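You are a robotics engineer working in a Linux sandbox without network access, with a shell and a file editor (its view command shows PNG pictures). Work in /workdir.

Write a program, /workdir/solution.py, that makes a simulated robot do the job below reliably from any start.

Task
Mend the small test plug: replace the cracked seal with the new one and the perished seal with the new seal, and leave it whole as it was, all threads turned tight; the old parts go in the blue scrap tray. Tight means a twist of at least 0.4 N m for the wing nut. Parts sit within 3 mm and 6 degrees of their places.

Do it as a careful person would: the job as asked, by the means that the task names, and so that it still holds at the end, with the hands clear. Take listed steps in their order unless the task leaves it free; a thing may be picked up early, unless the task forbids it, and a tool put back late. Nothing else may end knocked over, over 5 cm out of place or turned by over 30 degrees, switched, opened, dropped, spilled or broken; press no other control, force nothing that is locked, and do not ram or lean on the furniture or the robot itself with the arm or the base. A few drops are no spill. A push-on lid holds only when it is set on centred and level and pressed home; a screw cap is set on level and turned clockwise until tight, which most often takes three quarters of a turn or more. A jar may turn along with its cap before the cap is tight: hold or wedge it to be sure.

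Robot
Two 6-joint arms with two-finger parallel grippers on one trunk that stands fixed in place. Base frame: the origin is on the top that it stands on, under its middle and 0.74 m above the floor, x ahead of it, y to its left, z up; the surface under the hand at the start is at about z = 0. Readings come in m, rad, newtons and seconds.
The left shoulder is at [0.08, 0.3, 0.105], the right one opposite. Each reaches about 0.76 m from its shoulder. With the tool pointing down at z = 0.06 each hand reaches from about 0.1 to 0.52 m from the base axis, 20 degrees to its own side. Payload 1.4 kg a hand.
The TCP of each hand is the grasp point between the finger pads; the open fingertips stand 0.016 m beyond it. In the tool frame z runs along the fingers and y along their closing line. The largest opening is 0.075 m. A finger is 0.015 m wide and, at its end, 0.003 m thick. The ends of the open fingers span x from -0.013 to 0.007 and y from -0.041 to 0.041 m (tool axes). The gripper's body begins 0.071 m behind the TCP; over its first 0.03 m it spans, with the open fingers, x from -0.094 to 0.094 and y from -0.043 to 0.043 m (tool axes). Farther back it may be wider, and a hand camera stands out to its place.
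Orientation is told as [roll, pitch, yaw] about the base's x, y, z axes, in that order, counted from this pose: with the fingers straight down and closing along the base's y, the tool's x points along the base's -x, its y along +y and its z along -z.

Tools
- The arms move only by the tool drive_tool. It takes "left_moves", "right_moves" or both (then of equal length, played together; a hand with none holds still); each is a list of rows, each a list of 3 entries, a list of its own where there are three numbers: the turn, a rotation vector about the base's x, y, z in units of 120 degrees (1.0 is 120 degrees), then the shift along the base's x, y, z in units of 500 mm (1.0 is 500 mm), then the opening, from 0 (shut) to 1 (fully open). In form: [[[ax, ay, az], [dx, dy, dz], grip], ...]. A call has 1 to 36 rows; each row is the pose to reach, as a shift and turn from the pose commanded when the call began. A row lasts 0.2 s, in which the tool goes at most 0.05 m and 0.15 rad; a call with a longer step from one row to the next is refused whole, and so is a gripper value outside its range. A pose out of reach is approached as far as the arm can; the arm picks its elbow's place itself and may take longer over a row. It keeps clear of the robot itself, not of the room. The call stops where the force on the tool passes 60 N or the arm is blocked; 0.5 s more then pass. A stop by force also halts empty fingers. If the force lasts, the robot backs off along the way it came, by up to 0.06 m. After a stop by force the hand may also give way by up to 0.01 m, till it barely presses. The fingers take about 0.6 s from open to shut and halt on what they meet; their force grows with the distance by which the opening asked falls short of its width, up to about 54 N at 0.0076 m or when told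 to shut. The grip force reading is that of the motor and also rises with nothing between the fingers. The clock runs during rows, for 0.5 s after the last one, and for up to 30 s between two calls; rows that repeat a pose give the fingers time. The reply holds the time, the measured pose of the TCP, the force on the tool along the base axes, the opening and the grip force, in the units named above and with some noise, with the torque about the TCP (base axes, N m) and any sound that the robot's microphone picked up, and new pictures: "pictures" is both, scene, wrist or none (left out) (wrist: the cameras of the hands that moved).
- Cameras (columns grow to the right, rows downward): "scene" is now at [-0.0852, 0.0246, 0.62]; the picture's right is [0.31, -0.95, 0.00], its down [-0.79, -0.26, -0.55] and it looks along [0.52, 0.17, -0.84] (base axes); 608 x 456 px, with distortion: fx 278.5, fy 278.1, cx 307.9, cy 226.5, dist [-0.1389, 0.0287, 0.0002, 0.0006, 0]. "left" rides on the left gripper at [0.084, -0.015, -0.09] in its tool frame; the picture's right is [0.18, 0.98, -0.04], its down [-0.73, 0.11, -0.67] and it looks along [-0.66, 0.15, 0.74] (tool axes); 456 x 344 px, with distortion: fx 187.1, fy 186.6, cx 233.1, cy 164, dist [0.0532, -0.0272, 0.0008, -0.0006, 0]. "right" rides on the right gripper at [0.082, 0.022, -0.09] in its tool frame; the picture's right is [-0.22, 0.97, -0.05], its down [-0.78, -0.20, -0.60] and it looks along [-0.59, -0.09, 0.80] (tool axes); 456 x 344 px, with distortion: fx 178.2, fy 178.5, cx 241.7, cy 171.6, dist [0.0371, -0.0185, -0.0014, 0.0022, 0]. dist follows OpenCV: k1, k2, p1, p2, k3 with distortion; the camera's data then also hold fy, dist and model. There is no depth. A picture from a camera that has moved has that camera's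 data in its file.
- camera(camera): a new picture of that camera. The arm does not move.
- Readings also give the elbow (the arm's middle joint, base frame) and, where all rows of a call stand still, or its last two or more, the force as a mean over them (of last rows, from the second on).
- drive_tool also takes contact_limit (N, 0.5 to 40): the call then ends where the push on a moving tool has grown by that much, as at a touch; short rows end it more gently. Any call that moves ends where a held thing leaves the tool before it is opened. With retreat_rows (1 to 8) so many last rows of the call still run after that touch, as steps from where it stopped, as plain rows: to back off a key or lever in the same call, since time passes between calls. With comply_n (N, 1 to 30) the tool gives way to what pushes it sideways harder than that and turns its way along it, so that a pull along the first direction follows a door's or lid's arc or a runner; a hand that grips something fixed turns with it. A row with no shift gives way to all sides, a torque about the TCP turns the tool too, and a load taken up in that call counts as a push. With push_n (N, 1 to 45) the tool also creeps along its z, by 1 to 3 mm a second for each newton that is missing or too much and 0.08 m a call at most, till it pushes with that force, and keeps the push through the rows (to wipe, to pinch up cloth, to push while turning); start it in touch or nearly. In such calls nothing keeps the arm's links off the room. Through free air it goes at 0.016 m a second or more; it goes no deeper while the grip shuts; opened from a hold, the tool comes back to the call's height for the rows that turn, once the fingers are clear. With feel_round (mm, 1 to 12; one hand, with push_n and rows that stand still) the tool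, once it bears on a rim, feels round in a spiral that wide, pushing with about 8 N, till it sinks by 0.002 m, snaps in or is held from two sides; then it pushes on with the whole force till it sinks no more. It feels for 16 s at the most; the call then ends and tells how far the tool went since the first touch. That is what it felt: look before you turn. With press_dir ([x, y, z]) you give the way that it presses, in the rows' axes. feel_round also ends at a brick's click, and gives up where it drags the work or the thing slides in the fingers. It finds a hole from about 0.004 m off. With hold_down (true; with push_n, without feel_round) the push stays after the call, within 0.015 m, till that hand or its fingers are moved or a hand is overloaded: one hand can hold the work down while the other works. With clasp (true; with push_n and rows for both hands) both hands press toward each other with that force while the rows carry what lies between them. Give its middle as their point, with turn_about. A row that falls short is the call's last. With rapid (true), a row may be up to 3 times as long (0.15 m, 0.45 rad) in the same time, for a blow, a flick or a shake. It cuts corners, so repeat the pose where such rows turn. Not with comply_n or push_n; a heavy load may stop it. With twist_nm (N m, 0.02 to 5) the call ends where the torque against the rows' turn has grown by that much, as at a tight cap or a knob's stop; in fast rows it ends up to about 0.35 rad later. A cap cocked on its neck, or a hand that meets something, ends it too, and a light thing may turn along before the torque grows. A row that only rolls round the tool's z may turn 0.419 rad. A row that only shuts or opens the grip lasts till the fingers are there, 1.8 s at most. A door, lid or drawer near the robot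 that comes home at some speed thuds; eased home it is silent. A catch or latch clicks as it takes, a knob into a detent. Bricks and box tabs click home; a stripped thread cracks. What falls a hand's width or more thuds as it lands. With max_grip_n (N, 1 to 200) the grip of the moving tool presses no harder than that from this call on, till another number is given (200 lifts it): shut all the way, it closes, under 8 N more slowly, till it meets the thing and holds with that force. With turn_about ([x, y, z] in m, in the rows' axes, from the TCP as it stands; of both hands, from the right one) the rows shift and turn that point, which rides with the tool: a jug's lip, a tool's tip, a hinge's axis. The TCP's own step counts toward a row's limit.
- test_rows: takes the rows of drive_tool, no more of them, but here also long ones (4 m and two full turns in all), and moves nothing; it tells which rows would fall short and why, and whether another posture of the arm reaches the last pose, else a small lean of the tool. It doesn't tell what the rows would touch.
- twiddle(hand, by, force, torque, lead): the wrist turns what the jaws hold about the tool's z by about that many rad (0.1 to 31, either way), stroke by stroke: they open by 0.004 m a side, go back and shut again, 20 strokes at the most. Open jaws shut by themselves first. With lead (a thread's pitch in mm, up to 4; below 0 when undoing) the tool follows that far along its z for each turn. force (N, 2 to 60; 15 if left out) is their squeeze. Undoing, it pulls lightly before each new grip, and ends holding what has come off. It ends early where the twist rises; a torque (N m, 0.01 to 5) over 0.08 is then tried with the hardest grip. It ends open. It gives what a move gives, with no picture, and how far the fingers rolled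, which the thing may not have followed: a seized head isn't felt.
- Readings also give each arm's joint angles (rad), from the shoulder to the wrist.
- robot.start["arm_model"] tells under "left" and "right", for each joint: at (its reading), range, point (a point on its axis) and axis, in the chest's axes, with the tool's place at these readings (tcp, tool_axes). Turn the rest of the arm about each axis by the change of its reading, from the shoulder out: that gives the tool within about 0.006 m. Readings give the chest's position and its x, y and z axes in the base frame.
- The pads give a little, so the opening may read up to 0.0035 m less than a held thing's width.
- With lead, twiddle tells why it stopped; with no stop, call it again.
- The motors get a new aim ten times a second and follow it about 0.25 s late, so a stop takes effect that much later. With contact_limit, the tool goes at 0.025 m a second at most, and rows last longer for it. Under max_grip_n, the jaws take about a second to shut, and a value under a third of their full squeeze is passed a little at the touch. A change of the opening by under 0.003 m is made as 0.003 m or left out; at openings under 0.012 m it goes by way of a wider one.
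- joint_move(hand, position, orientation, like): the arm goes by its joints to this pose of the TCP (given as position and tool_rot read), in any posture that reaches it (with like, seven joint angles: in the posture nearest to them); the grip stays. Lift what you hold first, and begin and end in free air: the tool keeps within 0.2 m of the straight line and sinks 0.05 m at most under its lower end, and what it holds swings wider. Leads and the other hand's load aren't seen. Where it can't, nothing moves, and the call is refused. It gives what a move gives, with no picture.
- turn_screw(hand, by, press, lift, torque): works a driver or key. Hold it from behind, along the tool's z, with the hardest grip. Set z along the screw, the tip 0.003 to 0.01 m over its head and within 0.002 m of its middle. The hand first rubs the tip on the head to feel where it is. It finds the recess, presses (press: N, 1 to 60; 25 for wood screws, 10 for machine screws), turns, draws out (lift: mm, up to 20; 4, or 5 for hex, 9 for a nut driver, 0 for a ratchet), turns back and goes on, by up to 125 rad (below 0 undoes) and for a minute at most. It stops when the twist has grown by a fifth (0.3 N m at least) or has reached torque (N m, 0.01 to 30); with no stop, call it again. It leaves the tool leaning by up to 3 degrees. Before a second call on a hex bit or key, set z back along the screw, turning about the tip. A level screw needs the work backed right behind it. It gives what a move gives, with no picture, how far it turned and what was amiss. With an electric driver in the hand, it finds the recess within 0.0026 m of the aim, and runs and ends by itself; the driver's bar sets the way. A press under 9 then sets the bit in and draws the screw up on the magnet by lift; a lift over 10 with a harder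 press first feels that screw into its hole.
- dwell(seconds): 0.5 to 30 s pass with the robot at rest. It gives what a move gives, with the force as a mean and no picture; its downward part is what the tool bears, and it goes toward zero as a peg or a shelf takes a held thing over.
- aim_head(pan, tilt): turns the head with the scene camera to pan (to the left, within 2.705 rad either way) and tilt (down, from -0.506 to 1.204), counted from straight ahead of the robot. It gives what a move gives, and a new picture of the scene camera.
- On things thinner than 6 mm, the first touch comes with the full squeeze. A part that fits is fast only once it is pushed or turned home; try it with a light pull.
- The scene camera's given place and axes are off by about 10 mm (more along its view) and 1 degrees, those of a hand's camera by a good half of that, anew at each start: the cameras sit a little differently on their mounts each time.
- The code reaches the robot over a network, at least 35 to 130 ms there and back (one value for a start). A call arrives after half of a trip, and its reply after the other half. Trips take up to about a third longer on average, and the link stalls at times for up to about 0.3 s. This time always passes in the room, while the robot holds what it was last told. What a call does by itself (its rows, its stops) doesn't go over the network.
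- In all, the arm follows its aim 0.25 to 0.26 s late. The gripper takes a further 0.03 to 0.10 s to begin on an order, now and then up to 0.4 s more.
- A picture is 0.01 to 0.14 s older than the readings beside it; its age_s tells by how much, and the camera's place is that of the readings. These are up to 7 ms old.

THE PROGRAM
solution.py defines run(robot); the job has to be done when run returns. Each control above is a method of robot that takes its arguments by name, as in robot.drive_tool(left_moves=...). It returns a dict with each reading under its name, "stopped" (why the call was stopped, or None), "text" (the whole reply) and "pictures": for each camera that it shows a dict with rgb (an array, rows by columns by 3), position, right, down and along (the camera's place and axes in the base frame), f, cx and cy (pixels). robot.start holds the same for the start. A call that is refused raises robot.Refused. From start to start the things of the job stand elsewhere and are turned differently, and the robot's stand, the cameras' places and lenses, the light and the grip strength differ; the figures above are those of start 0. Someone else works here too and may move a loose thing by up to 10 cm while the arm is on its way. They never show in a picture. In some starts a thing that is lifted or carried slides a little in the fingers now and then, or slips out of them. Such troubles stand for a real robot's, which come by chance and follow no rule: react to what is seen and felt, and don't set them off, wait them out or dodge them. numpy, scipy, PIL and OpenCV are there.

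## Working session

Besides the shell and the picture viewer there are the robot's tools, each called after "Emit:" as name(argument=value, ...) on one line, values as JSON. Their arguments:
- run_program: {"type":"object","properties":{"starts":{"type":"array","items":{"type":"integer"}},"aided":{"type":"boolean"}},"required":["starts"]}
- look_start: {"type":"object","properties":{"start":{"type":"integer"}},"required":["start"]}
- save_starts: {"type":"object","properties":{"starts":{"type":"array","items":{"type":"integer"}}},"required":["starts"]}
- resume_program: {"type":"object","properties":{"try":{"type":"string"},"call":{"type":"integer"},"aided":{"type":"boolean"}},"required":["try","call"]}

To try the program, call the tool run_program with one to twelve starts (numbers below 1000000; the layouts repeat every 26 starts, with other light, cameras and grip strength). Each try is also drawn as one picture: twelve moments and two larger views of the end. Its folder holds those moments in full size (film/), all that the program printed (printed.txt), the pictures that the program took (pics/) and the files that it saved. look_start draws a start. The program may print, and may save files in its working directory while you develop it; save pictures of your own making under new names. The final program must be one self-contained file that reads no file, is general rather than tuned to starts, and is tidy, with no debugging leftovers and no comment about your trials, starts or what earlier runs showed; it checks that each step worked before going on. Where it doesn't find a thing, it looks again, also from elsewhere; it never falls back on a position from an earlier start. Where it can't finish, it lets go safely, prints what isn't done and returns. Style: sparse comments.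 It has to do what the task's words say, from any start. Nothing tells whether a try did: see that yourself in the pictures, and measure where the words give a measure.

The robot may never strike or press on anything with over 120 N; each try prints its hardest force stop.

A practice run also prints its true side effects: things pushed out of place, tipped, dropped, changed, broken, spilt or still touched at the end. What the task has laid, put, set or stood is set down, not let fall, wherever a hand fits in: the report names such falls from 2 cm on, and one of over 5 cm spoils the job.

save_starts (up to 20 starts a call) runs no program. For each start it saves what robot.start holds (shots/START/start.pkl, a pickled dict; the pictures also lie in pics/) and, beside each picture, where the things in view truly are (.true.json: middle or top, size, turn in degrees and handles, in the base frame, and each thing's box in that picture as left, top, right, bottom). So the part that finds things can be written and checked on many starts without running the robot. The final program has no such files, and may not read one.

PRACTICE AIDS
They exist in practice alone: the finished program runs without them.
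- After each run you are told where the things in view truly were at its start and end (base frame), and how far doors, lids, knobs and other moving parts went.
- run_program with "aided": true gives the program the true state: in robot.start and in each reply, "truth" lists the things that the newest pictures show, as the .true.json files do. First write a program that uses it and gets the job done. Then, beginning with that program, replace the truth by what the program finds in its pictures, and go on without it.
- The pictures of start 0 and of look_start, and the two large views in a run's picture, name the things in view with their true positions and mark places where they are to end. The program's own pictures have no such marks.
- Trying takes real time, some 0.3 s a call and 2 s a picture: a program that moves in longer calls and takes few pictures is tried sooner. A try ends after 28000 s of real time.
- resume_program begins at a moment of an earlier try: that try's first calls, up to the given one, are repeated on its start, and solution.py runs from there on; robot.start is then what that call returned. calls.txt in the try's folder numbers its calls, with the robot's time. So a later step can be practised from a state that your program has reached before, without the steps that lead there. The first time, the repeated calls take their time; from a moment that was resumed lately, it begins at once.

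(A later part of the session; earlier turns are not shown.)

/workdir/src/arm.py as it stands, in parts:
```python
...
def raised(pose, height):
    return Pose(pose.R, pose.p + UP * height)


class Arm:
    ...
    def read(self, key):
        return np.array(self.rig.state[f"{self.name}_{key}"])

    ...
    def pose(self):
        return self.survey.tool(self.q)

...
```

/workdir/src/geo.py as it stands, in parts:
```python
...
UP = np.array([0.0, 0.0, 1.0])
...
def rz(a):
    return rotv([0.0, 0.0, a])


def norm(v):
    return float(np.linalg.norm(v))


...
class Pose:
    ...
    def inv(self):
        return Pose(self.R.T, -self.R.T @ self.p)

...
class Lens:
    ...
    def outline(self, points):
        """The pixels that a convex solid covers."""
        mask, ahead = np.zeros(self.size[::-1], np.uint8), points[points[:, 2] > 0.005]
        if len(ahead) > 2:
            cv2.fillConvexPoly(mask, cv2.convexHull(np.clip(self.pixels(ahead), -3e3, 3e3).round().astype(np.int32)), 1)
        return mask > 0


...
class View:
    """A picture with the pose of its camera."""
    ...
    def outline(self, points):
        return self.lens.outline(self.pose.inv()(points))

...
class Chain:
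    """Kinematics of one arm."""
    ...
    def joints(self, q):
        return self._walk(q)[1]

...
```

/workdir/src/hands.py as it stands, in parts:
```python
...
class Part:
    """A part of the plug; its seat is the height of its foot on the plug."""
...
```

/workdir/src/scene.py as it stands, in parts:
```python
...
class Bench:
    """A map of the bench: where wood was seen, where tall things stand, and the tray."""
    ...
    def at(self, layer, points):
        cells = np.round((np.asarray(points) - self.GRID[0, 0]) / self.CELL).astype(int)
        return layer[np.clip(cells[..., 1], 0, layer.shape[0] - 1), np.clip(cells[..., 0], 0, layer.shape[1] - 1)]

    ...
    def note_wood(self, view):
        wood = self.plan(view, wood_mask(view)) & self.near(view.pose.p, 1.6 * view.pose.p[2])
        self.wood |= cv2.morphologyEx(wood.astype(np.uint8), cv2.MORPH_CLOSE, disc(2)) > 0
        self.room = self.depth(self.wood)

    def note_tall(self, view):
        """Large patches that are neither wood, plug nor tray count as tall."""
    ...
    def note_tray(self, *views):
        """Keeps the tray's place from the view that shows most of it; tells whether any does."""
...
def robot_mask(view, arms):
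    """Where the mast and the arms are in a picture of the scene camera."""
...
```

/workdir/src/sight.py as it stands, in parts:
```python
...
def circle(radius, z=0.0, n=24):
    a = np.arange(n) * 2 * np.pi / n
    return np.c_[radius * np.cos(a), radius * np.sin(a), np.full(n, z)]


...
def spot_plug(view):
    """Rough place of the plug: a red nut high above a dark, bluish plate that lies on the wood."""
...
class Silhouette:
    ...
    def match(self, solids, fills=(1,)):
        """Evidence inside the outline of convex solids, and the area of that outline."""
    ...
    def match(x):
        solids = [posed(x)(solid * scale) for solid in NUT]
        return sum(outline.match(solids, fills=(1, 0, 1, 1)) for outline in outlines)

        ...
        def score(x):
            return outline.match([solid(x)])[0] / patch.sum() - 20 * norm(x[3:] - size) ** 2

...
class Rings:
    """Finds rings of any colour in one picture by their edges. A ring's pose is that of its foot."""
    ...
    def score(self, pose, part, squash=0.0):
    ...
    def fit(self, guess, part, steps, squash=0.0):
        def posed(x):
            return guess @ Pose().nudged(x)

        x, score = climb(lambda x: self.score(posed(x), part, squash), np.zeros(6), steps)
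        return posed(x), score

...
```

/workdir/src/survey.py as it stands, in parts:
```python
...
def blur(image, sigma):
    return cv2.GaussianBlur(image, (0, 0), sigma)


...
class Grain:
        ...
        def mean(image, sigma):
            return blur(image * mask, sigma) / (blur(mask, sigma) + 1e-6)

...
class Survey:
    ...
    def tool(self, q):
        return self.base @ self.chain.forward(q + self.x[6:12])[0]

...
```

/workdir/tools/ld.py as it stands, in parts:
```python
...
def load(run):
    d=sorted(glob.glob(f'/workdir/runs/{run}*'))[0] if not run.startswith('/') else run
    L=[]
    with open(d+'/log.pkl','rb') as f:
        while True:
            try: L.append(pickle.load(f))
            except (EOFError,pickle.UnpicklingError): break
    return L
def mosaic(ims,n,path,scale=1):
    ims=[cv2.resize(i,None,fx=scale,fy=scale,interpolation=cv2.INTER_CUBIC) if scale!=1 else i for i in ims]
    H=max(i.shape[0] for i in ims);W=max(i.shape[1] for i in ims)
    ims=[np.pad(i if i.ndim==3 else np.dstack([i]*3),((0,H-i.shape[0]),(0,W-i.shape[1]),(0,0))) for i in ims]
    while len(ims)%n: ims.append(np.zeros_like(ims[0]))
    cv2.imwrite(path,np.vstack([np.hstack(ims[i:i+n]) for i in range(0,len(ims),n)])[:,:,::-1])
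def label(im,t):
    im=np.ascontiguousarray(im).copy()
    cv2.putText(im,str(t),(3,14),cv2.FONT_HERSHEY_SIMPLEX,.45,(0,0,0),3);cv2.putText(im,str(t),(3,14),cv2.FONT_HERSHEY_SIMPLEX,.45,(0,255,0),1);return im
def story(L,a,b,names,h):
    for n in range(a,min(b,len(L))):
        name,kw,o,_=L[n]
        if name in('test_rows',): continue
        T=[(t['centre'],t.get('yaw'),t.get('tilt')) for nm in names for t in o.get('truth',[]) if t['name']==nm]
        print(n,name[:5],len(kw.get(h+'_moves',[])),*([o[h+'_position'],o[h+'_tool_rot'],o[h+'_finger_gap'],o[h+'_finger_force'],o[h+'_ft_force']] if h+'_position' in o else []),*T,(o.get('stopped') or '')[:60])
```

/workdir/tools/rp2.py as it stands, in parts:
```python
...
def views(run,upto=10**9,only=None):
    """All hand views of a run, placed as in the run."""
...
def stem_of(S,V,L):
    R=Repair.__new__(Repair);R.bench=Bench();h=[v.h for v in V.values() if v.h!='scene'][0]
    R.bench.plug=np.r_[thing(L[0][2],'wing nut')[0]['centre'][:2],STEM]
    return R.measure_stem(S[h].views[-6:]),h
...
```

View /workdir/view/a.png

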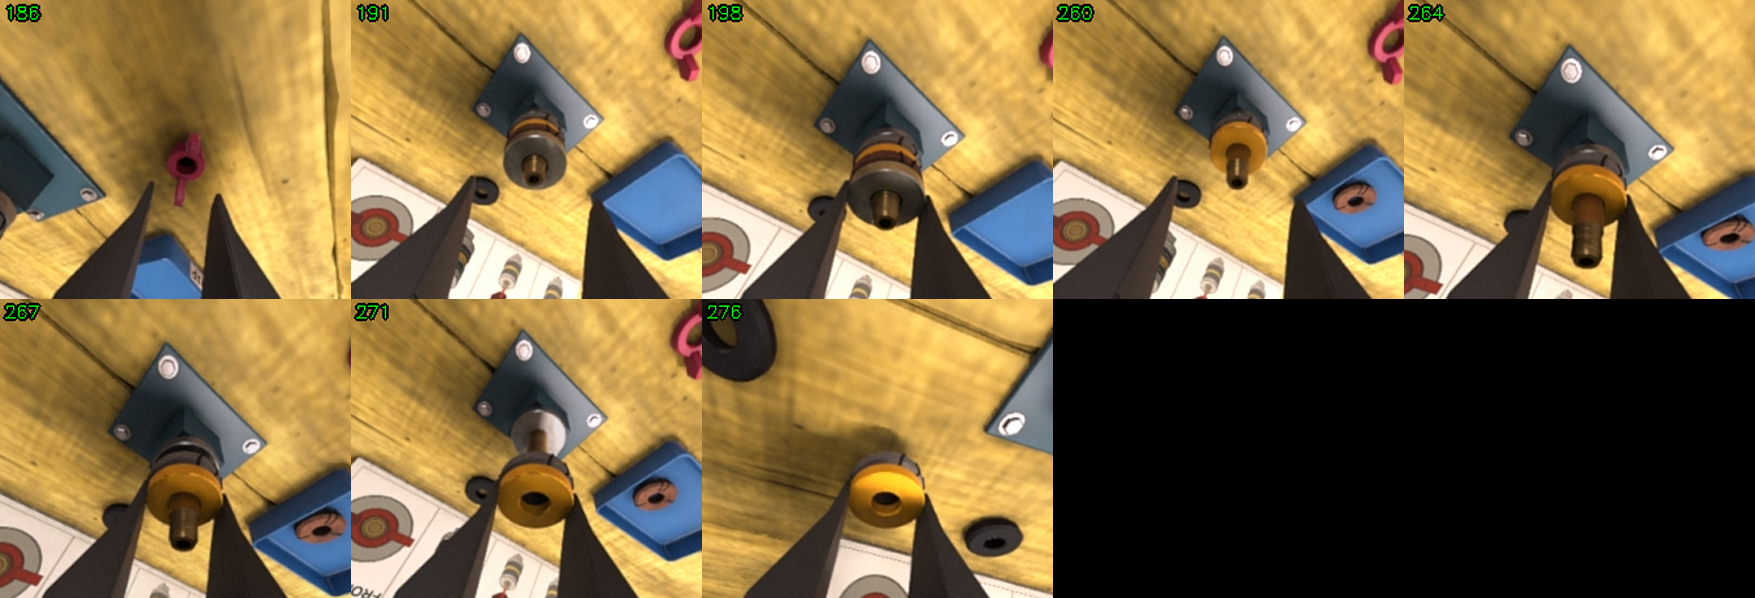

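```bash
cd /workdir && cat src/sight.py
```

```text
from survey import *


STEM = 0.123        # all sizes of the plug scale with the measured height of its stem
WING = np.array([[0.0145, 0.0015], [0.0288, 0.0175], [0.0283, 0.0305], [0.021, 0.0317], [0.0112, 0.012]])
TOPPLED = ((2.14, 0.0, 0.0194), (1.57, 0.42, 0.015), (1.57, -0.42, 0.015))      # tilt, roll and height of the foot
TRAY_FLOOR = 0.0045
HALF_TURN = np.arange(-1.5, 1.6, 0.2)


def circle(radius, z=0.0, n=24):
    a = np.arange(n) * 2 * np.pi / n
    return np.c_[radius * np.cos(a), radius * np.sin(a), np.full(n, z)]


def disc(radius):
    return cv2.getStructuringElement(cv2.MORPH_ELLIPSE, (2 * int(radius) + 1,) * 2)


NUT = [np.vstack([circle(0.015), circle(0.015, 0.0128)]), circle(0.008, 0.0128)] + [
    np.array([[side * r, y, z] for r, z in WING for y in (-0.003, 0.003)]) for side in (-1, 1)]


def square(centre, half, cell):
    steps = np.arange(-half, half + cell / 2, cell)
    x, y = np.meshgrid(steps, steps)
    return np.dstack([x, y, 0 * x]) + centre


def sample(image, pixels):
    grid = np.clip(pixels, -1e4, 1e4).astype(np.float32)
    values = cv2.remap(image.astype(np.float32, copy=False), grid if grid.ndim == 3 else grid[None], None,
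                       cv2.INTER_LINEAR)
    return values if grid.ndim == 3 else values[0]


def climb(score, x, steps, rounds=4):
    x, steps = np.array(x, float), np.array(steps, float)
    best = score(x)
    for _ in range(rounds):
        for _ in range(12):
            before = best
            for step in np.diag(steps)[steps > 0]:
                for trial in (x + step, x - step):
                    value = score(trial)
                    if value > best:
                        x, best = trial, value
                        break
            if best == before:
                break
        steps = steps / 2
    return x, best


def peaks(image, radius, count):
    rows, columns = np.nonzero((image == cv2.dilate(image, disc(radius))) & (image > 0))
    order = np.argsort(-image[rows, columns])[:count]
    return list(zip(rows[order], columns[order]))


def meet(rays):
    """The point nearest to most of the rays, and its distance from each."""
    across = np.array([np.eye(3) - np.outer(d, d) / (d @ d) for _, d in rays])
    origins, weights = np.array([p for p, _ in rays]), np.ones(len(rays))
    for scale in (0.01, 0.005, 0.002, 0.001, 0.001):
        point = np.linalg.solve(np.einsum("n,nij->ij", weights, across),
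                                np.einsum("n,nij,nj->i", weights, across, origins))
        misses = np.linalg.norm(np.einsum("nij,nj->ni", across, point - origins), axis=1)
        weights = 1 / (1 + (misses / scale) ** 2)
    return point, misses


def red_mask(view):
    tone = tones(view.rgb, 0.6)
    _, red, green = wood_tone(view, tone)
    least = np.clip(red - 0.5 * green + 0.33, 0.22, 0.55)
    return (tone[..., 1] - 0.5 * np.maximum(tone[..., 2], 0) > least) & ~view.hidden


def redness(view):
    """From -1 to 1, with its zero on the edge of a red thing whether that stands before wood or steel."""
    _, red, green = np.exp(wood_tone(view, tones(view.rgb, 0.6)))
    R, G, B = blur(view.rgb.astype(np.float32), 0.5).transpose(2, 0, 1)
    k = np.clip((red - 1) / max(1 - 1 / green, 0.1), 0, 1)
    excess = R - G - k * (G - B) - G * max(red - 1 - k * (1 - 1 / green), 0)
    level = cv2.dilate(excess * red_mask(view), disc(2))
    full = np.maximum(level, 0.4 * cv2.dilate(level, disc(12)) + 1)
    return np.where(level > 0, np.clip(4 * excess / full - 1.6, -1, 1), -1) * ~view.hidden


def things(view, mask, z, least):
    """Places at height z of the patches in a mask that are as large as a part."""
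    _, _, stats, middles = cv2.connectedComponentsWithStats(mask)
    places = view.on_level(middles, z)
    areas = stats[:, 4] * (view.pose.inv()(places)[:, 2] / view.lens.f[0]) ** 2
    return [place for place, area in zip(places[1:], areas[1:]) if least < area < 4e-3 and norm(place) < 0.85]


def red_things(view, z):
    return things(view, cv2.morphologyEx(red_mask(view).astype(np.uint8), cv2.MORPH_CLOSE, disc(3)), z, 1e-4)


def spot_plug(view):
    """Rough place of the plug: a red nut high above a dark, bluish plate that lies on the wood."""
    tone, wood = tones(view.rgb, 0.8), wood_mask(view)
    light, red, green = wood_tone(view, tone)
    plate = (tone[..., 1] + tone[..., 2] < min(0.12, red + green - 0.45)) & (tone[..., 0] < light + 0.1) & ~view.hidden
    best, found = 0.15, None
    for top in red_things(view, STEM):
        foot = top * [1, 1, 0]
        score = (sample(plate, view.pixels(foot + circle(0.04))).mean()
                 * sample(wood, view.pixels(foot + circle(0.105))).mean())
        if score > best:
            best, found = score, top
    return found


class Silhouette:
    def __init__(self, view, evidence, bounds, zoom=2):
        corners = view.pixels(bounds)
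        self.view, self.zoom, self.origin = view, zoom, np.clip(corners.min(0), 0, view.lens.size - 2).astype(int)
        end = np.clip(corners.max(0), self.origin + 2, view.lens.size).astype(int)
        patch = evidence[self.origin[1]:end[1], self.origin[0]:end[0]]
        self.evidence = cv2.resize(patch.astype(np.float32), None, fx=zoom, fy=zoom)

    def match(self, solids, fills=(1,)):
        """Evidence inside the outline of convex solids, and the area of that outline."""
        mask = np.zeros(self.evidence.shape, np.uint8)
        for solid, fill in zip(solids, fills):
            pixels = (self.view.pixels(solid) - self.origin + 0.5) * self.zoom - 0.5
            cv2.fillConvexPoly(mask, cv2.convexHull(np.clip(pixels * 16, -1e5, 1e5).astype(np.int32)), fill, 8, 4)
        return np.array([(self.evidence * mask).sum(), mask.sum() + 1.0])


def fit_nut(views, guess, scale, steps, turns=(0.0,), lie=Pose()):
    """Pose of the nut's foot, moved from the guess along those of its axes that have a step, and its fit."""
    bounds = guess(UP * 0.015) + box(*[(-1, 1)] * 3) * (0.04 + 3 * max(steps[:3]))
    outlines = [Silhouette(view, redness(view), bounds) for view in views]

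    def posed(x):
        return guess @ Pose(rotv([x[3], x[4], 0.0]) @ rz(x[5]), x[:3]) @ lie

    def match(x):
        solids = [posed(x)(solid * scale) for solid in NUT]
        return sum(outline.match(solids, fills=(1, 0, 1, 1)) for outline in outlines)

    start = max((np.r_[np.zeros(5), turn] for turn in turns), key=lambda x: match(x)[0])
    x, score = climb(lambda x: match(x)[0], start, steps, 5)
    return posed(x), score / max(match(x)[1], sum(np.maximum(outline.evidence, 0).sum() for outline in outlines))


def fit_loose_nut(view, place, scale):
    """The same for a nut that stands or lies near a place."""
    steps = [0.003, 0.003, 0, 0, 0, 0.1]
    standing = fit_nut([view], Pose(p=place), scale, steps, HALF_TURN)
    if standing[1] > 0.75:
        return standing
    lies = [Pose(rotv([-tilt, 0.0, 0.0]) @ rz(roll), np.array([0.0, -0.01, z]) * scale) for tilt, roll, z in TOPPLED]
    lying = [fit_nut([view], Pose(rz(turn), place), scale, steps, HALF_TURN / 2, lie)
             for lie in lies for turn in np.arange(4) * np.pi / 2]
    return max([standing] + lying, key=lambda fit: fit[1])


def fit_tray(view, plug, size):
    """Pose and size of the blue tray, and how much of it is in view; None if it isn't there."""
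    tone = tones(view.rgb, 0.8)
    warmth, wood = tone[..., 1] + tone[..., 2], wood_tone(view, tone)[1:].sum()
    stand = plug * [1, 1, 0] + np.vstack([circle(0.08), circle(0.03, plug[2])])
    beside = ~view.outline(stand)
    blue = beside & (warmth < 0.3 * wood - 0.38)
    seen = blue | (beside & ~view.hidden)
    bare = seen & (warmth > 0.6 * wood)
    count, labels = cv2.connectedComponents(cv2.morphologyEx(blue.astype(np.uint8), cv2.MORPH_OPEN, disc(1)))

    def solid(x, grown=0.0):
        return Pose(rz(x[2]), [*x[:2], 0.0])(box((-0.5, 0.5), (-0.5, 0.5), (0, 1)) * [*x[3:] + grown, 0.03])

    best, found = 0.0, None
    for patch in (labels == label for label in range(1, count)):
        floor = view.on_level(np.argwhere(patch)[::5, ::-1], 0.01)
        if len(floor) < 50:
            continue
        middle, extent, _ = cv2.minAreaRect(floor[:, :2].astype(np.float32))
        if min(extent) < 0.06 or max(extent) > 0.35 or norm(np.abs(middle) - [0.06, 0.3]) > 0.7:
            continue
        outline = Silhouette(view, 1.0 * patch - bare - 0.1 * seen,
                             np.r_[middle, 0.0] + box((-0.2, 0.2), (-0.2, 0.2), (0, 0.03)), 1)

        def score(x):
            return outline.match([solid(x)])[0] / patch.sum() - 20 * norm(x[3:] - size) ** 2

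        starts = [climb(score, np.r_[middle, turn, size], [0.015, 0.015, 0.2, 0, 0], 1) for turn in np.arange(0, 3, 0.52)]
        x, _ = climb(score, max(starts, key=lambda start: start[1])[0], [0.006, 0.006, 0.06, 0.006, 0.006])
        inside, around = (view.outline(solid(x, grown)) for grown in (0.0, 0.06))
        marks = Pose(rz(x[2]), [*x[:2], 0.0])(box(*[np.linspace(-0.5, 0.5, 9)] * 2, (1,)) * [*x[3:], 0.015])
        share = sample(seen, view.pixels(marks)).mean()
        quality = inside[patch].mean() * patch[inside & seen].mean() * share
        if (quality > max(best, 0.35) and inside[patch].mean() > 0.8 and norm(x[3:] - size) < 0.03
                and bare[around & ~inside].sum() > 0.62 * seen[around & ~inside].sum()):
            best, found = quality, (Pose(rz(x[2]), [*x[:2], 0.0]), x[3:], share)
    return found


def find_bore(view, top, half):
    """The dark bore in the bright end of the stem, taken to lie at the height of top."""
    cell, scale = 0.0004, top[2] / STEM
    grid = square(top, half + 20 * cell, cell)
    image = sample(np.log(view.rgb[..., :2].mean(2) + 25), view.pixels(grid))
    r = np.linalg.norm(square(np.zeros(3), 17 * cell, cell), axis=2) / scale
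    bore, rim = r < 0.0032, (r > 0.004) & (r < 0.0062)
    contrast = cv2.filter2D(image, -1, (rim / rim.sum() - bore / bore.sum()).astype(np.float32))[20:-20, 20:-20]
    return grid[20:-20, 20:-20].reshape(-1, 3)[contrast.argmax()], float(contrast.max())


def left_behind(before, after, solid):
    """Whether a solid stood still between two views, or rode along with the camera and the nut."""
    flow = after.pixels(solid.mean(0)) - before.pixels(solid.mean(0))
    carried = cv2.dilate((red_mask(before) | before.hidden).astype(np.uint8), disc(5))
    pixels = np.argwhere(before.outline(solid) & (carried == 0))[:, ::-1]
    pixels = pixels[sample(carried, pixels + flow) == 0]
    lights = [np.log(blur(view.rgb.astype(np.float32), 0.8) + 20) for view in (before, after)]
    first, second = (light - blur(light, 3) for light in lights)
    here = sample(first, pixels).ravel()
    rode, stood = (climb(lambda shift: np.corrcoef(here, sample(second, pixels + shift).ravel())[0, 1]
                         - 0.03 * norm(shift - start) ** 2, start, [1, 1], 2)[1] for start in (0 * flow, flow))
    dbg("   flow", flow, len(pixels), rode, stood)
    return stood > rode + 0.02


class Rings:
    """Finds rings of any colour in one picture by their edges. A ring's pose is that of its foot."""

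    def __init__(self, view, covered=False):
        self.view, self.tone = view, tones(view.rgb, 0.5)
        self.wood = wood_tone(view, self.tone)
        self.light = np.log(blur(view.rgb.astype(np.float32), 0.7) + 20)
        self.open = cv2.erode((~(view.hidden | covered)).astype(np.float32), disc(1), borderValue=0)
        self.slopes = [cv2.Sobel(self.light, -1, *order, scale=0.125) for order in ((1, 0), (0, 1))]

    def score(self, pose, part, squash=0.0):
        eye = pose.inv()(self.view.pose.p)
        rim, foot = circle(part.radius, part.height - part.chamfer, 48), circle(part.radius, part.chamfer, 48)
        mouth, throat = circle(part.hole, part.height), circle(part.hole)
        facing = np.clip((foot[:, :2] @ eye[:2] / part.radius - part.radius) / (0.2 * norm(eye)), 0, 1)
        through = np.linalg.norm((throat + (eye - throat) * part.height / eye[2])[:, :2], axis=1) < part.hole
        weights = np.r_[1 - 0.6 * facing, 0.8 * facing, np.ones(len(mouth)), 0.8 * through]
        points = np.vstack([rim, foot, mouth, throat])
        ahead = points + 0.02 * np.cross(UP, points)
        if squash:
            points, ahead = (p + squash * p * [0.35, -0.5, 0] / np.hypot(p[:, :1], p[:, 1:2]) for p in (points, ahead))
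        pixels = self.view.pixels(pose(points))
        along = self.view.pixels(pose(ahead)) - pixels
        along /= np.linalg.norm(along, axis=1, keepdims=True) + 1e-9
        du, dv = (sample(slope, pixels) for slope in self.slopes)
        edge = np.linalg.norm(du * along[:, 1:] - dv * along[:, :1], axis=1)
        clutter = np.linalg.norm(du * along[:, :1] + dv * along[:, 1:], axis=1)
        seen = sample(self.open, pixels)
        return float(np.average(seen * edge / (edge + clutter + 0.07) + (1 - seen) * 0.3, weights=weights))

    def fit(self, guess, part, steps, squash=0.0):
        def posed(x):
            return guess @ Pose().nudged(x)

        x, score = climb(lambda x: self.score(posed(x), part, squash), np.zeros(6), steps)
        return posed(x), score

    def search(self, centre, half, part, count=8):
        """Level rings round a place, the clearest first."""
        cell = 0.0015 if half < 0.25 else 0.002
        grid = square(centre + UP * part.height, half + 0.035, cell)
        pixels = self.view.pixels(grid)
        image = blur(sample(self.light, pixels), 0.7)
        dx, dy = (cv2.Sobel(image, -1, *order, scale=0.125) for order in ((1, 0), (0, 1)))
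        weight = cv2.erode(sample(self.open, pixels), disc(3)) / ((dx * dx + dy * dy).sum(2) + 0.004)
        x, y, _ = square(np.zeros(3), 0.03, cell).transpose(2, 0, 1)
        r, angle = np.hypot(x, y), 2 * np.arctan2(y, x)
        kernel = np.exp(-((r - part.radius) / 0.002) ** 2) + np.exp(-((r - part.hole) / 0.002) ** 2)
        votes = (cv2.filter2D((dx * dx - dy * dy).sum(2) * weight, -1, kernel * np.cos(angle))
                 + cv2.filter2D(2 * (dx * dy).sum(2) * weight, -1, kernel * np.sin(angle)))
        votes[np.abs(grid - centre)[..., :2].max(2) > half] = 0
        found = [self.fit(Pose(p=grid[peak] - UP * part.height), part, [0.002, 0.002, 0, 0, 0, 0])
                 for peak in peaks(votes, 0.008 / cell, count)]
        found.sort(key=lambda ring: -ring[1])
        return [ring for i, ring in enumerate(found) if all(norm(ring[0].p - o.p) > 0.03 for o, _ in found[:i])]

    def _tones(self, points):
        pixels = self.view.pixels(points)
        seen = sample(self.open, pixels) > 0.9
        return sample(self.tone, pixels)[seen] if seen.sum() > 5 else np.tile(self.wood, (6, 1))

    def kind(self, pose, part):
        """Tells the rings apart by the colour and the cracks of the top face."""
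        face = self._tones(pose(circle(0.72 * part.radius, part.height, 120)))
        around = np.median(self._tones(pose(circle(1.7 * part.radius, n=36)))[:, 0])
        _, redder, yellower = np.median(face, 0) - self.wood
        _, cracks = ndimage.label(ndimage.grey_closing(face[:, 0], 9, mode="wrap") - face[:, 0] > 0.3)
        if yellower > -0.4 * self.wood[2] and redder > -0.1 and np.median(face[:, 0]) > around - 0.35:
            return "spacer"
        if cracks >= 2 or redder > 0.04:
            return "old seal"
        return "plate" if np.percentile(face[:, 0], 85) > around + 0.1 else "new seal"


def seals_in_tray(view, tray, size, seal):
    """Places of the seals in the tray: level rings, and cracked patches that aren't blue."""
    rings = Rings(view)
    foreign = view.outline(tray(box((-0.5, 0.5), (-0.5, 0.5), (1,)) * [*size - 0.016, 0.03])) & ~view.hidden
    foreign &= rings.tone[..., 1:].sum(2) > 0.3 * rings.wood[1:].sum() - 0.38
    found = [pose for pose, score in rings.search(tray.p + UP * TRAY_FLOOR, 0.07, seal)
             if score > 0.6 - 0.16 * sample(foreign, view.pixels(pose(circle(0.017, seal.height)))).mean()]
    for pose in found:
        foreign &= ~view.outline(pose(np.vstack([circle(1.2 * seal.radius, z) for z in (0.0, seal.height)])))
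    cracks = (foreign & (np.hypot(*rings.slopes).mean(2) > 0.05)).astype(np.uint8)
    patches = cv2.morphologyEx(cv2.morphologyEx(cracks, cv2.MORPH_CLOSE, disc(4)), cv2.MORPH_OPEN, disc(3))
    return found + [Pose(p=np.r_[place[:2], TRAY_FLOOR]) for place in things(view, patches, 0.02, 5e-4)]
```

```bash
cd /workdir && cat > tools/t3.py <<'E'
import sys,glob,re; sys.path.insert(0,'/workdir/tools')
from rp2 import *
builtins.dbg=lambda *a: None
for r in sys.argv[1:]:
    tr=open(f'/workdir/runs/{r}/trace.txt').read().split('\n')
    todo=[]
    for i,l in enumerate(tr):
        m=re.match(r'(\d+)\s+follows (yellow spacer|pressure plate)',l)
        if m:
            nxt=[x for x in tr[i+1:i+4] if ' held ' in x]
            cl=[x for x in tr[i-4:i] if ' closed ' in x][-1]
            v=[[float(t) for t in g.split()] for g in re.findall(r'\[(.*?)\]',cl)]
            if nxt: todo.append((int(nxt[0].split()[0]),m.group(2),v))
    L,S,V=views(r,max(t[0] for t in todo),[t[0] for t in todo])
    top,h=stem_of(S,V,L) if False else (None,None)
    st=[l for l in tr if ' stock ' in l][0].split(); scale=float(st[3])
    out=[]
    for n,name,v in todo:
        view=V[n]
        part=Part(name,'spacer' if 'spacer' in name else 'plate',0.0724 if 'spacer' in name else 0.0949,scale)
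        seal=Part('s','old seal',part.seat/scale-0.01245,scale)
        held=Rings(view).fit(Pose(p=view.tool(np.array(v[1])/1e3)),part,[.001,.001,.001,0,0,0])[0]
        cover=view.outline(held(np.vstack([circle(part.radius+0.001,z) for z in (-0.002,part.height)])))
        R=Rings(view,cover)
        a=R.fit(Pose(p=np.r_[held.p[:2],seal.seat]),seal,[0.0006,0.0006,0,0,0,0])[1]
        b=R.fit(raised(held,-seal.height),seal,[0.0006,0.0006,0,0,0,0])
        b0=R.score(raised(held,-seal.height),seal)
        out.append(f"{name[-6:]} z {v[0][2]:.1f} {v[1][2]:.1f} seat {a:.3f} along {b[1]:.3f} {b0:.3f} d {norm(b[0].p[:2]-held.p[:2])*1e3:.1f}")
    print(r,' | '.join(out),flush=True)
E
(python3 tools/t3.py 026_start83 026_start82 026_start69 026_start74 026_start75 026_start76 026_start77 026_start79 026_start80 026_start81 > /tmp/a.txt &  python3 tools/t3.py $(ls runs | grep 024_) > /tmp/b.txt; wait); cat /tmp/a.txt /tmp/b.txt
```

```text
026_start83  plate z 18.0 19.5 seat 0.484 along 0.316 0.315 d 0.9 | spacer z 16.3 14.8 seat 0.486 along 0.366 0.365 d 0.3
026_start82  plate z 21.9 22.0 seat 0.538 along 0.328 0.308 d 2.9 | spacer z 17.5 18.1 seat 0.546 along 0.324 0.314 d 1.5
026_start69  plate z 17.2 17.4 seat 0.429 along 0.310 0.309 d 0.1 | spacer z 19.4 19.4 seat 0.481 along 0.300 0.293 d 1.1
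026_start74  plate z 19.6 19.2 seat 0.477 along 0.313 0.308 d 1.0 | spacer z 18.6 18.6 seat 0.474 along 0.295 0.287 d 1.1
026_start75  plate z 21.2 21.4 seat 0.510 along 0.315 0.304 d 1.5 | spacer z 20.8 21.3 seat 0.484 along 0.292 0.285 d 0.6
026_start76  plate z 18.6 18.8 seat 0.439 along 0.318 0.315 d 0.8 | spacer z 17.9 19.4 seat 0.407 along 0.291 0.286 d 0.7
026_start77  plate z 17.6 17.7 seat 0.481 along 0.313 0.312 d 0.8 | spacer z 18.6 18.5 seat 0.461 along 0.305 0.286 d 2.5
026_start79  plate z 20.0 20.0 seat 0.525 along 0.298 0.285 d 2.1 | spacer z 20.5 20.6 seat 0.478 along 0.290 0.283 d 1.6
026_start80  plate z 21.7 21.8 seat 0.440 along 0.320 0.301 d 1.3 | spacer z 20.0 20.2 seat 0.444 along 0.298 0.289 d 2.1
026_start81  plate z 19.3 17.8 seat 0.496 along 0.301 0.300 d 0.2 | spacer z 21.8 24.1 seat 0.491 along 0.294 0.276 d 2.3
024_start61  plate z 17.9 17.7 seat 0.384 along 0.324 0.323 d 0.3 | spacer z 19.0 20.5 seat 0.391 along 0.302 0.287 d 1.7
024_start62  plate z 21.5 21.7 seat 0.495 along 0.316 0.307 d 2.3 | spacer z 21.8 22.5 seat 0.455 along 0.290 0.280 d 1.3
024_start63  plate z 17.1 18.8 seat 0.446 along 0.312 0.300 d 1.6 | spacer z 16.9 16.9 seat 0.495 along 0.302 0.295 d 0.7
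024_start64  plate z 18.7 17.3 seat 0.460 along 0.311 0.296 d 1.9 | spacer z 20.0 19.9 seat 0.444 along 0.289 0.288 d 0.2
024_start65  plate z 17.3 17.3 seat 0.459 along 0.312 0.307 d 0.9 | spacer z 17.1 17.1 seat 0.467 along 0.309 0.299 d 2.8
024_start66  plate z 21.3 20.9 seat 0.474 along 0.318 0.303 d 1.9 | spacer z 18.8 18.8 seat 0.430 along 0.304 0.299 d 1.0
024_start67  plate z 19.4 20.0 seat 0.351 along 0.326 0.308 d 1.7 | spacer z 17.9 17.9 seat 0.475 along 0.295 0.289 d 0.6
024_start68  plate z 21.7 21.9 seat 0.490 along 0.317 0.304 d 2.1 | spacer z 20.4 22.1 seat 0.420 along 0.317 0.297 d 2.5
024_start73  plate z 18.3 18.3 seat 0.481 along 0.322 0.317 d 0.8 | spacer z 17.6 19.1 seat 0.352 along 0.299 0.287 d 1.5
024_start78  plate z 18.5 19.4 seat 0.439 along 0.318 0.311 d 0.5 | spacer z 18.4 18.4 seat 0.383 along 0.311 0.302 d 1.3
024_start82  plate z 19.6 19.7 seat 0.488 along 0.315 0.308 d 0.8 | spacer z 21.5 21.5 seat 0.511 along 0.333 0.305 d 2.7
024_start86  plate z 20.7 20.7 seat 0.470 along 0.315 0.313 d 0.5 | spacer z 17.7 18.7 seat 0.460 along 0.297 0.286 d 1.2
```

```bash
cd /workdir && cat > tools/t3.py <<'E'
import sys,glob,re; sys.path.insert(0,'/workdir/tools')
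from rp2 import *
builtins.dbg=lambda *a: None
for r in sys.argv[1:]:
    tr=open(f'/workdir/runs/{r}/trace.txt').read().split('\n')
    todo=[]
    for i,l in enumerate(tr):
        m=re.match(r'(\d+)\s+follows (yellow spacer|pressure plate)',l)
        if m:
            nxt=[x for x in tr[i+1:i+4] if ' held ' in x]
            cl=[x for x in tr[i-4:i] if ' closed ' in x][-1]
            v=[[float(t) for t in g.split()] for g in re.findall(r'\[(.*?)\]',cl)]
            if nxt: todo.append((int(nxt[0].split()[0]),int(cl.split()[0]),m.group(2),v))
    L,S,V=views(r,max(t[0] for t in todo),[t[k] for t in todo for k in (0,1)])
    st=[l for l in tr if ' stock ' in l][0].split(); scale=float(st[3])
    out=[]
    for n,n0,name,v in todo:
        view,before=V[n],V[n0]
        part=Part(name,'spacer' if 'spacer' in name else 'plate',0.0724 if 'spacer' in name else 0.0949,scale)
        held=Pose(p=before.tool(np.array(v[1])/1e3))
        cover=before.outline(held(np.vstack([circle(part.radius+0.001,z) for z in (-0.002,part.height)])))
        band=before.outline(held(np.vstack([circle(part.radius,z) for z in (-0.011,0)])))&~cover&~before.hidden
        a,b=[np.log(blur(x.rgb.astype(np.float32),0.8)+20)[band] for x in (before,view)]
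        d=a-b
        out.append(f"{name[-6:]} n {band.sum()} corr {np.corrcoef((a-a.mean(0)).ravel(),(b-b.mean(0)).ravel())[0,1]:.2f} std {np.std(d-d.mean()):.3f} mean {d.mean():.2f}")
    print(r,' | '.join(out),flush=True)
E
(python3 tools/t3.py 026_start83 026_start82 026_start69 026_start74 026_start75 026_start76 026_start77 026_start79 026_start80 026_start81 > /tmp/a.txt &  python3 tools/t3.py $(ls runs | grep 024_) > /tmp/b.txt; wait); cat /tmp/a.txt /tmp/b.txt
```

```text
026_start83  plate n 221 corr -0.02 std 0.442 mean 0.11 | spacer n 242 corr 0.71 std 0.127 mean -0.02
026_start82  plate n 255 corr 0.05 std 0.424 mean 0.20 | spacer n 269 corr 0.24 std 0.344 mean -0.02
026_start69  plate n 196 corr 0.31 std 0.265 mean 0.01 | spacer n 193 corr 0.60 std 0.407 mean 0.17
026_start74  plate n 290 corr 0.49 std 0.371 mean 0.15 | spacer n 319 corr 0.04 std 0.516 mean -0.17
026_start75  plate n 337 corr 0.32 std 0.575 mean 0.03 | spacer n 312 corr -0.09 std 0.593 mean -0.42
026_start76  plate n 149 corr 0.57 std 0.312 mean 0.22 | spacer n 146 corr 0.57 std 0.433 mean -0.30
026_start77  plate n 317 corr 0.34 std 0.392 mean 0.12 | spacer n 290 corr 0.10 std 0.493 mean -0.19
026_start79  plate n 549 corr 0.07 std 0.563 mean 0.03 | spacer n 537 corr -0.30 std 0.586 mean -0.38
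026_start80  plate n 335 corr -0.28 std 0.312 mean 0.29 | spacer n 333 corr -0.09 std 0.498 mean 0.20
026_start81  plate n 240 corr 0.44 std 0.359 mean 0.24 | spacer n 217 corr 0.61 std 0.322 mean 0.25
024_start61  plate n 235 corr 0.22 std 0.407 mean 0.35 | spacer n 211 corr 0.27 std 0.408 mean 0.28
024_start62  plate n 321 corr 0.50 std 0.335 mean 0.13 | spacer n 306 corr 0.69 std 0.369 mean 0.19
024_start63  plate n 135 corr 0.05 std 0.260 mean 0.11 | spacer n 140 corr 0.02 std 0.516 mean -0.05
024_start64  plate n 285 corr 0.43 std 0.407 mean 0.07 | spacer n 247 corr -0.02 std 0.552 mean -0.35
024_start65  plate n 191 corr -0.04 std 0.345 mean 0.13 | spacer n 212 corr -0.12 std 0.404 mean 0.11
024_start66  plate n 369 corr 0.01 std 0.450 mean 0.35 | spacer n 399 corr -0.49 std 0.603 mean 0.01
024_start67  plate n 193 corr 0.42 std 0.255 mean 0.08 | spacer n 188 corr 0.17 std 0.461 mean 0.12
024_start68  plate n 220 corr 0.21 std 0.456 mean 0.01 | spacer n 206 corr -0.01 std 0.499 mean -0.29
024_start73  plate n 236 corr 0.63 std 0.426 mean -0.11 | spacer n 216 corr 0.21 std 0.506 mean -0.40
024_start78  plate n 181 corr -0.06 std 0.351 mean 0.32 | spacer n 207 corr -0.20 std 0.386 mean 0.19
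024_start82  plate n 258 corr 0.14 std 0.415 mean 0.34 | spacer n 255 corr 0.32 std 0.333 mean 0.08
024_start86  plate n 233 corr 0.72 std 0.300 mean 0.07 | spacer n 246 corr 0.33 std 0.452 mean -0.40
```

```bash
cd /workdir && python3 - <<'E'
import sys; sys.path.insert(0,'tools')
from ld import *
L=load('026_start76')
story(L,449,458,['yellow spacer'],'left')
story(L,474,483,['leaflet'],'right')
ims=[]
for n,(name,kw,o,_) in enumerate(L):
    if name in('camera','aim_head') and (440<n<503 or n<10 and name=='aim_head'):
        for k,p in o['pictures'].items(): ims.append(label(cv2.resize(p['rgb'],(456,344)),n))
mosaic(ims[:8],4,'view/a.png')
E
```

```text
449 drive 1 [0.0734, -0.0565, 0.0674] [-0.042, 0.0, -1.138] 0.0641 0.2 [0.5, 1.0, -1.2] ([0.071, -0.056, 0.004], -178.0, 0) 
450 camer 0 ([0.071, -0.056, 0.004], -178.0, 0) 
451 drive 2 [0.0725, -0.0552, 0.0467] [-0.04, 0.005, -1.138] 0.0641 0.1 [0.6, -0.3, 2.0] ([0.071, -0.056, 0.004], -178.0, 0) 
452 drive 3 [0.0717, -0.0552, 0.0252] [-0.04, 0.007, -1.138] 0.0641 0.0 [0.1, 0.7, 0.5] ([0.071, -0.056, 0.004], -178.0, 0) 
453 drive 1 [0.0707, -0.0548, 0.0225] [-0.039, 0.011, -1.129] 0.0641 0.1 [0.0, 0.8, -0.1] ([0.071, -0.056, 0.004], -178.0, 0) 
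454 drive 1 [0.0708, -0.0549, 0.0226] [-0.039, 0.011, -1.129] 0.0641 0.0 [1.1, 0.1, 0.7] ([0.071, -0.056, 0.004], -178.0, 0) 
455 camer 0 ([0.071, -0.056, 0.004], -178.0, 0) 
456 drive 5 [0.0716, -0.0552, 0.0612] [-0.035, 0.021, -1.129] 0.0641 0.1 [-0.2, 2.0, -0.4] ([0.071, -0.056, 0.004], -178.0, 0) 
475 drive 0 [0.3055, -0.2987, 0.1776] [-0.01, -0.478, 0.021] 0.075 0.1 [-0.3, 0.4, 0.1] ([0.373, -0.077, 0.129], -142.0, 0) 
477 drive 19 [0.1553, -0.0022, 0.1916] [0.005, -0.134, 1.269] 0.075 0.0 [0.0, 0.8, 1.5] ([0.277, 0.112, 0.151], -156.0, 52) 
478 drive 1 [0.1553, -0.0022, 0.1917] [0.007, -0.134, 1.269] 0.075 0.1 [0.5, 0.3, -0.5] ([0.277, 0.112, 0.151], -156.0, 52) 
479 camer 0 ([0.277, 0.112, 0.151], -156.0, 52) 
481 drive 2 [0.1554, -0.0027, 0.1811] [0.004, -0.105, 1.27] 0.075 0.0 [-0.5, -1.2, 0.1] ([0.275, 0.115, 0.15], -156.0, 53) stopped in row 2 (right hand): the force on the tool passed 
482 drive 1 [0.1552, -0.0026, 0.181] [0.004, -0.105, 1.269] 0.075 0.0 [0.2, 0.1, -0.4] ([0.275, 0.115, 0.15], -156.0, 53) 
```

View /workdir/view/a.png

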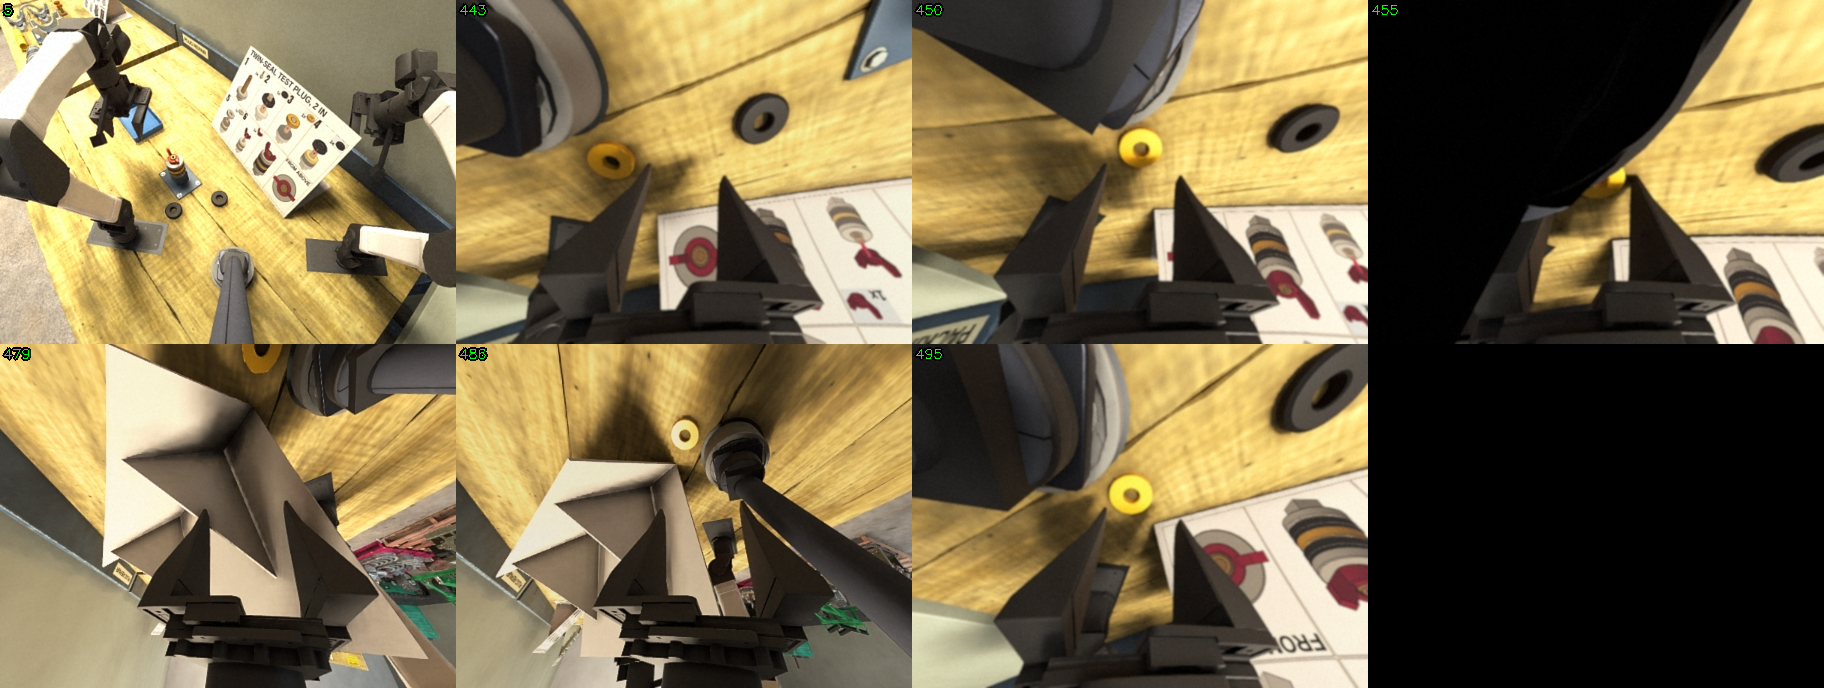

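```bash
cd /workdir && cat > tools/t4.py <<'E'
import sys,glob,re,pickle; sys.path.insert(0,'/workdir/tools')
from rp2 import *
builtins.dbg=lambda *a: None
best={}
for r in sorted(glob.glob('/workdir/runs/02[0-6]_*')):
    best[int(r.split('start')[-1])%26]=r
out={}
for lay,r in sorted(best.items()):
    L=[]
    with open(r+'/log.pkl','rb') as f:
        for i in range(12): L.append(pickle.load(f))
    out[lay]=(r,L)
pickle.dump(out,open('/tmp/heads.pkl','wb'))
print(sorted(out))
for lay,(r,L) in out.items():
    print(lay,[ (t['centre'],t['size'],t['yaw'],t['foot_top_z']) for n in range(12) for t in L[n][2].get('truth',[]) if t['name']=='leaflet'][:1])
E
python3 tools/t4.py
```

```text
[0, 1, 2, 3, 4, 5, 8, 9, 10, 11, 12, 13, 14, 15, 16, 17, 18, 19, 20, 21, 22, 23, 24, 25]
0 [([0.476, -0.13, 0.137], [0.433, 0.199, 0.273], -136.0, [0.0, 0.274])]
1 [([0.602, 0.013, 0.13], [0.412, 0.189, 0.26], -104.0, [0.0, 0.26])]
2 [([0.554, -0.038, 0.121], [0.393, 0.18, 0.248], -127.0, [-0.003, 0.245])]
3 [([0.637, -0.024, 0.129], [0.413, 0.19, 0.261], -83.0, [-0.001, 0.26])]
4 [([0.663, -0.017, 0.134], [0.455, 0.208, 0.287], -96.0, [-0.01, 0.277])]
5 [([0.609, 0.014, 0.132], [0.429, 0.197, 0.271], -142.0, [-0.004, 0.267])]
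8 [([0.377, -0.35, 0.124], [0.396, 0.182, 0.25], -174.0, [-0.001, 0.249])]
9 [([0.537, -0.043, 0.123], [0.396, 0.182, 0.25], -128.0, [-0.002, 0.248])]
10 [([0.561, 0.058, 0.124], [0.392, 0.18, 0.248], -93.0, [0.0, 0.248])]
11 [([0.649, 0.043, 0.119], [0.404, 0.185, 0.255], -141.0, [-0.009, 0.247])]
12 [([0.651, -0.055, 0.126], [0.429, 0.197, 0.271], -90.0, [-0.009, 0.262])]
13 [([0.578, 0.06, 0.126], [0.41, 0.188, 0.259], -130.0, [-0.003, 0.255])]
14 [([0.526, -0.077, 0.125], [0.402, 0.184, 0.254], -130.0, [-0.002, 0.252])]
15 [([0.496, -0.048, 0.115], [0.393, 0.18, 0.248], -135.0, [-0.009, 0.239])]
16 [([0.648, -0.124, 0.135], [0.449, 0.206, 0.283], -80.0, [-0.007, 0.277])]
17 [([0.542, 0.01, 0.136], [0.441, 0.202, 0.279], -137.0, [-0.003, 0.276])]
18 [([0.619, 0.02, 0.127], [0.428, 0.196, 0.271], -145.0, [-0.008, 0.262])]
19 [([0.516, 0.029, 0.117], [0.4, 0.184, 0.253], -156.0, [-0.01, 0.243])]
20 [([0.573, 0.175, 0.133], [0.451, 0.207, 0.285], -45.0, [-0.009, 0.276])]
21 [([0.599, 0.07, 0.135], [0.44, 0.202, 0.278], -136.0, [-0.004, 0.274])]
22 [([0.61, 0.073, 0.121], [0.402, 0.184, 0.254], -86.0, [-0.006, 0.248])]
23 [([0.585, 0.019, 0.125], [0.412, 0.189, 0.26], -91.0, [-0.006, 0.255])]
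24 [([0.373, -0.077, 0.129], [0.411, 0.188, 0.26], -142.0, [-0.001, 0.258])]
25 [([0.628, 0.021, 0.138], [0.447, 0.205, 0.282], -142.0, [-0.003, 0.279])]
```

```bash
cd /workdir && cat > tools/t5.py <<'E'
import sys,glob,re,pickle; sys.path.insert(0,'/workdir/tools')
from rp2 import *
from scipy.spatial import cKDTree
builtins.dbg=lambda *a: None
H=pickle.load(open('/tmp/heads.pkl','rb'))
ims=[];B={}
for lay,(r,L) in H.items():
    state={}
    for n,(name,kw,o,_) in enumerate(L):
        state.update(o)
        if name=='aim_head': break
    v=View(o['pictures']['scene'])
    links=[]
    for h in('left','right'):
        c=Chain(state['arm_model'][h],np.array(state['chest position'])*UP)
        links.append(np.vstack([np.r_[c.foot,0],c.joints(np.array(state[h+'_joint angles'])[c.use]),state[h+'_position']]))
    v.hidden=robot_mask(v,links)
    b=Bench();b.plug=spot_plug(v);b.note_tray(v);b.note_wood(v);b.note_tall(v)
    t=[t for n in range(12) for t in L[n][2].get('truth',[]) if t['name']=='leaflet'][0]
    w,d,hh=t['size'];T=Pose(rz(np.radians(t['yaw'])),[*t['centre'][:2],0])
    u,s=np.meshgrid(np.linspace(-.5,.5,60),np.linspace(0,1,40))
    board=T(np.c_[u.ravel()*w,-d/2+0.42*hh*s.ravel(),hh*s.ravel()])
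    B[lay]=(b,v,board,state,T,t)
    tree=cKDTree(board)
    res=[]
    for z in(0.05,0.15,0.24):
        P=b.GRID[::2,::2].reshape(-1,3)+UP*z
        true=tree.query(P)[0]
        old=b.at(b.from_tall,P)+0.3*z
        e=P[:,:2]-v.pose.p[:2];e/=np.linalg.norm(e,axis=1,keepdims=True)
        new=b.at(b.from_tall,P-np.c_[0.45*z*e,0*e[:,0]])-0.15*z
        m=true<0.01
        far=(true>0.08)&(T.inv()(P)[:,1]<-d/2)&(P[:,0]>0.12)&(P[:,0]<.6)&(abs(P[:,1])<.4)
        res.append(f"z{z}: old {old[m].max()*1e3:4.0f} new {new[m].max()*1e3:4.0f} false {np.mean(new[far]<0):.2f}")
    print(lay,*res)
    if lay in(24,0,8,14,15,19,23,20):
        im=np.dstack([b.wood*120,(b.from_tall<0)*160,(b.from_tall<0)*160]).astype(np.uint8)
        c=np.round((board-b.GRID[0,0])/b.CELL).astype(int)
        ok=(c[:,0]<im.shape[1])&(c[:,1]<im.shape[0])&(c[:,1]>=0)
        im[c[ok,1],c[ok,0]]=255
        ims.append(label(np.ascontiguousarray(im.transpose(1,0,2)[::-1,::-1]),lay))
pickle.dump(B,open('/tmp/benches.pkl','wb'))
mosaic(ims,4,'/workdir/view/a.png',1.2)
E
python3 tools/t5.py
```

```text
0 z0.05: old   80 new   80 false 0.00 z0.15: old   71 new   69 false 0.00 z0.24: old   86 new   61 false 0.00
1 z0.05: old   26 new    1 false 0.00 z0.15: old   58 new  -11 false 0.00 z0.24: old   84 new  -25 false 0.00
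2 z0.05: old   68 new   60 false 0.01 z0.15: old   71 new   59 false 0.01 z0.24: old   89 new   52 false 0.01
3 z0.05: old   41 new   24 false 0.02 z0.15: old   53 new   10 false 0.02 z0.24: old   68 new   -3 false 0.01
4 z0.05: old   43 new   16 false 0.02 z0.15: old   70 new  -11 false 0.01 z0.24: old   88 new  -44 false 0.00
5 z0.05: old   11 new   13 false 0.00 z0.15: old   36 new   20 false 0.00 z0.24: old   52 new   22 false 0.00Traceback (most recent call last):
  File "/workdir/tools/t5.py", line 18, in <module>
    b=Bench();b.plug=spot_plug(v);b.note_tray(v);b.note_wood(v);b.note_tall(v)
                                  ~~~~~~~~~~~^^^
  File "/workdir/src/scene.py", line 49, in note_tray
    fits = [fit for fit in (fit_tray(view, self.plug, self.tray_size) for view in views) if fit]
                           ^^^^^^^^^^^^^^^^^^^^^^^^^^^^^^^^^^^^^^^^^^^^^^^^^^^^^^^^^^^^^
  File "/workdir/src/scene.py", line 49, in <genexpr>
    fits = [fit for fit in (fit_tray(view, self.plug, self.tray_size) for view in views) if fit]
                            ~~~~~~~~^^^^^^^^^^^^^^^^^^^^^^^^^^^^^^^^^
  File "/workdir/src/sight.py", line 168, in fit_tray
    stand = plug * [1, 1, 0] + np.vstack([circle(0.08), circle(0.03, plug[2])])
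            ~~~~~^~~~~~~~~~~
TypeError: can't multiply sequence by non-int of type 'NoneType'
```

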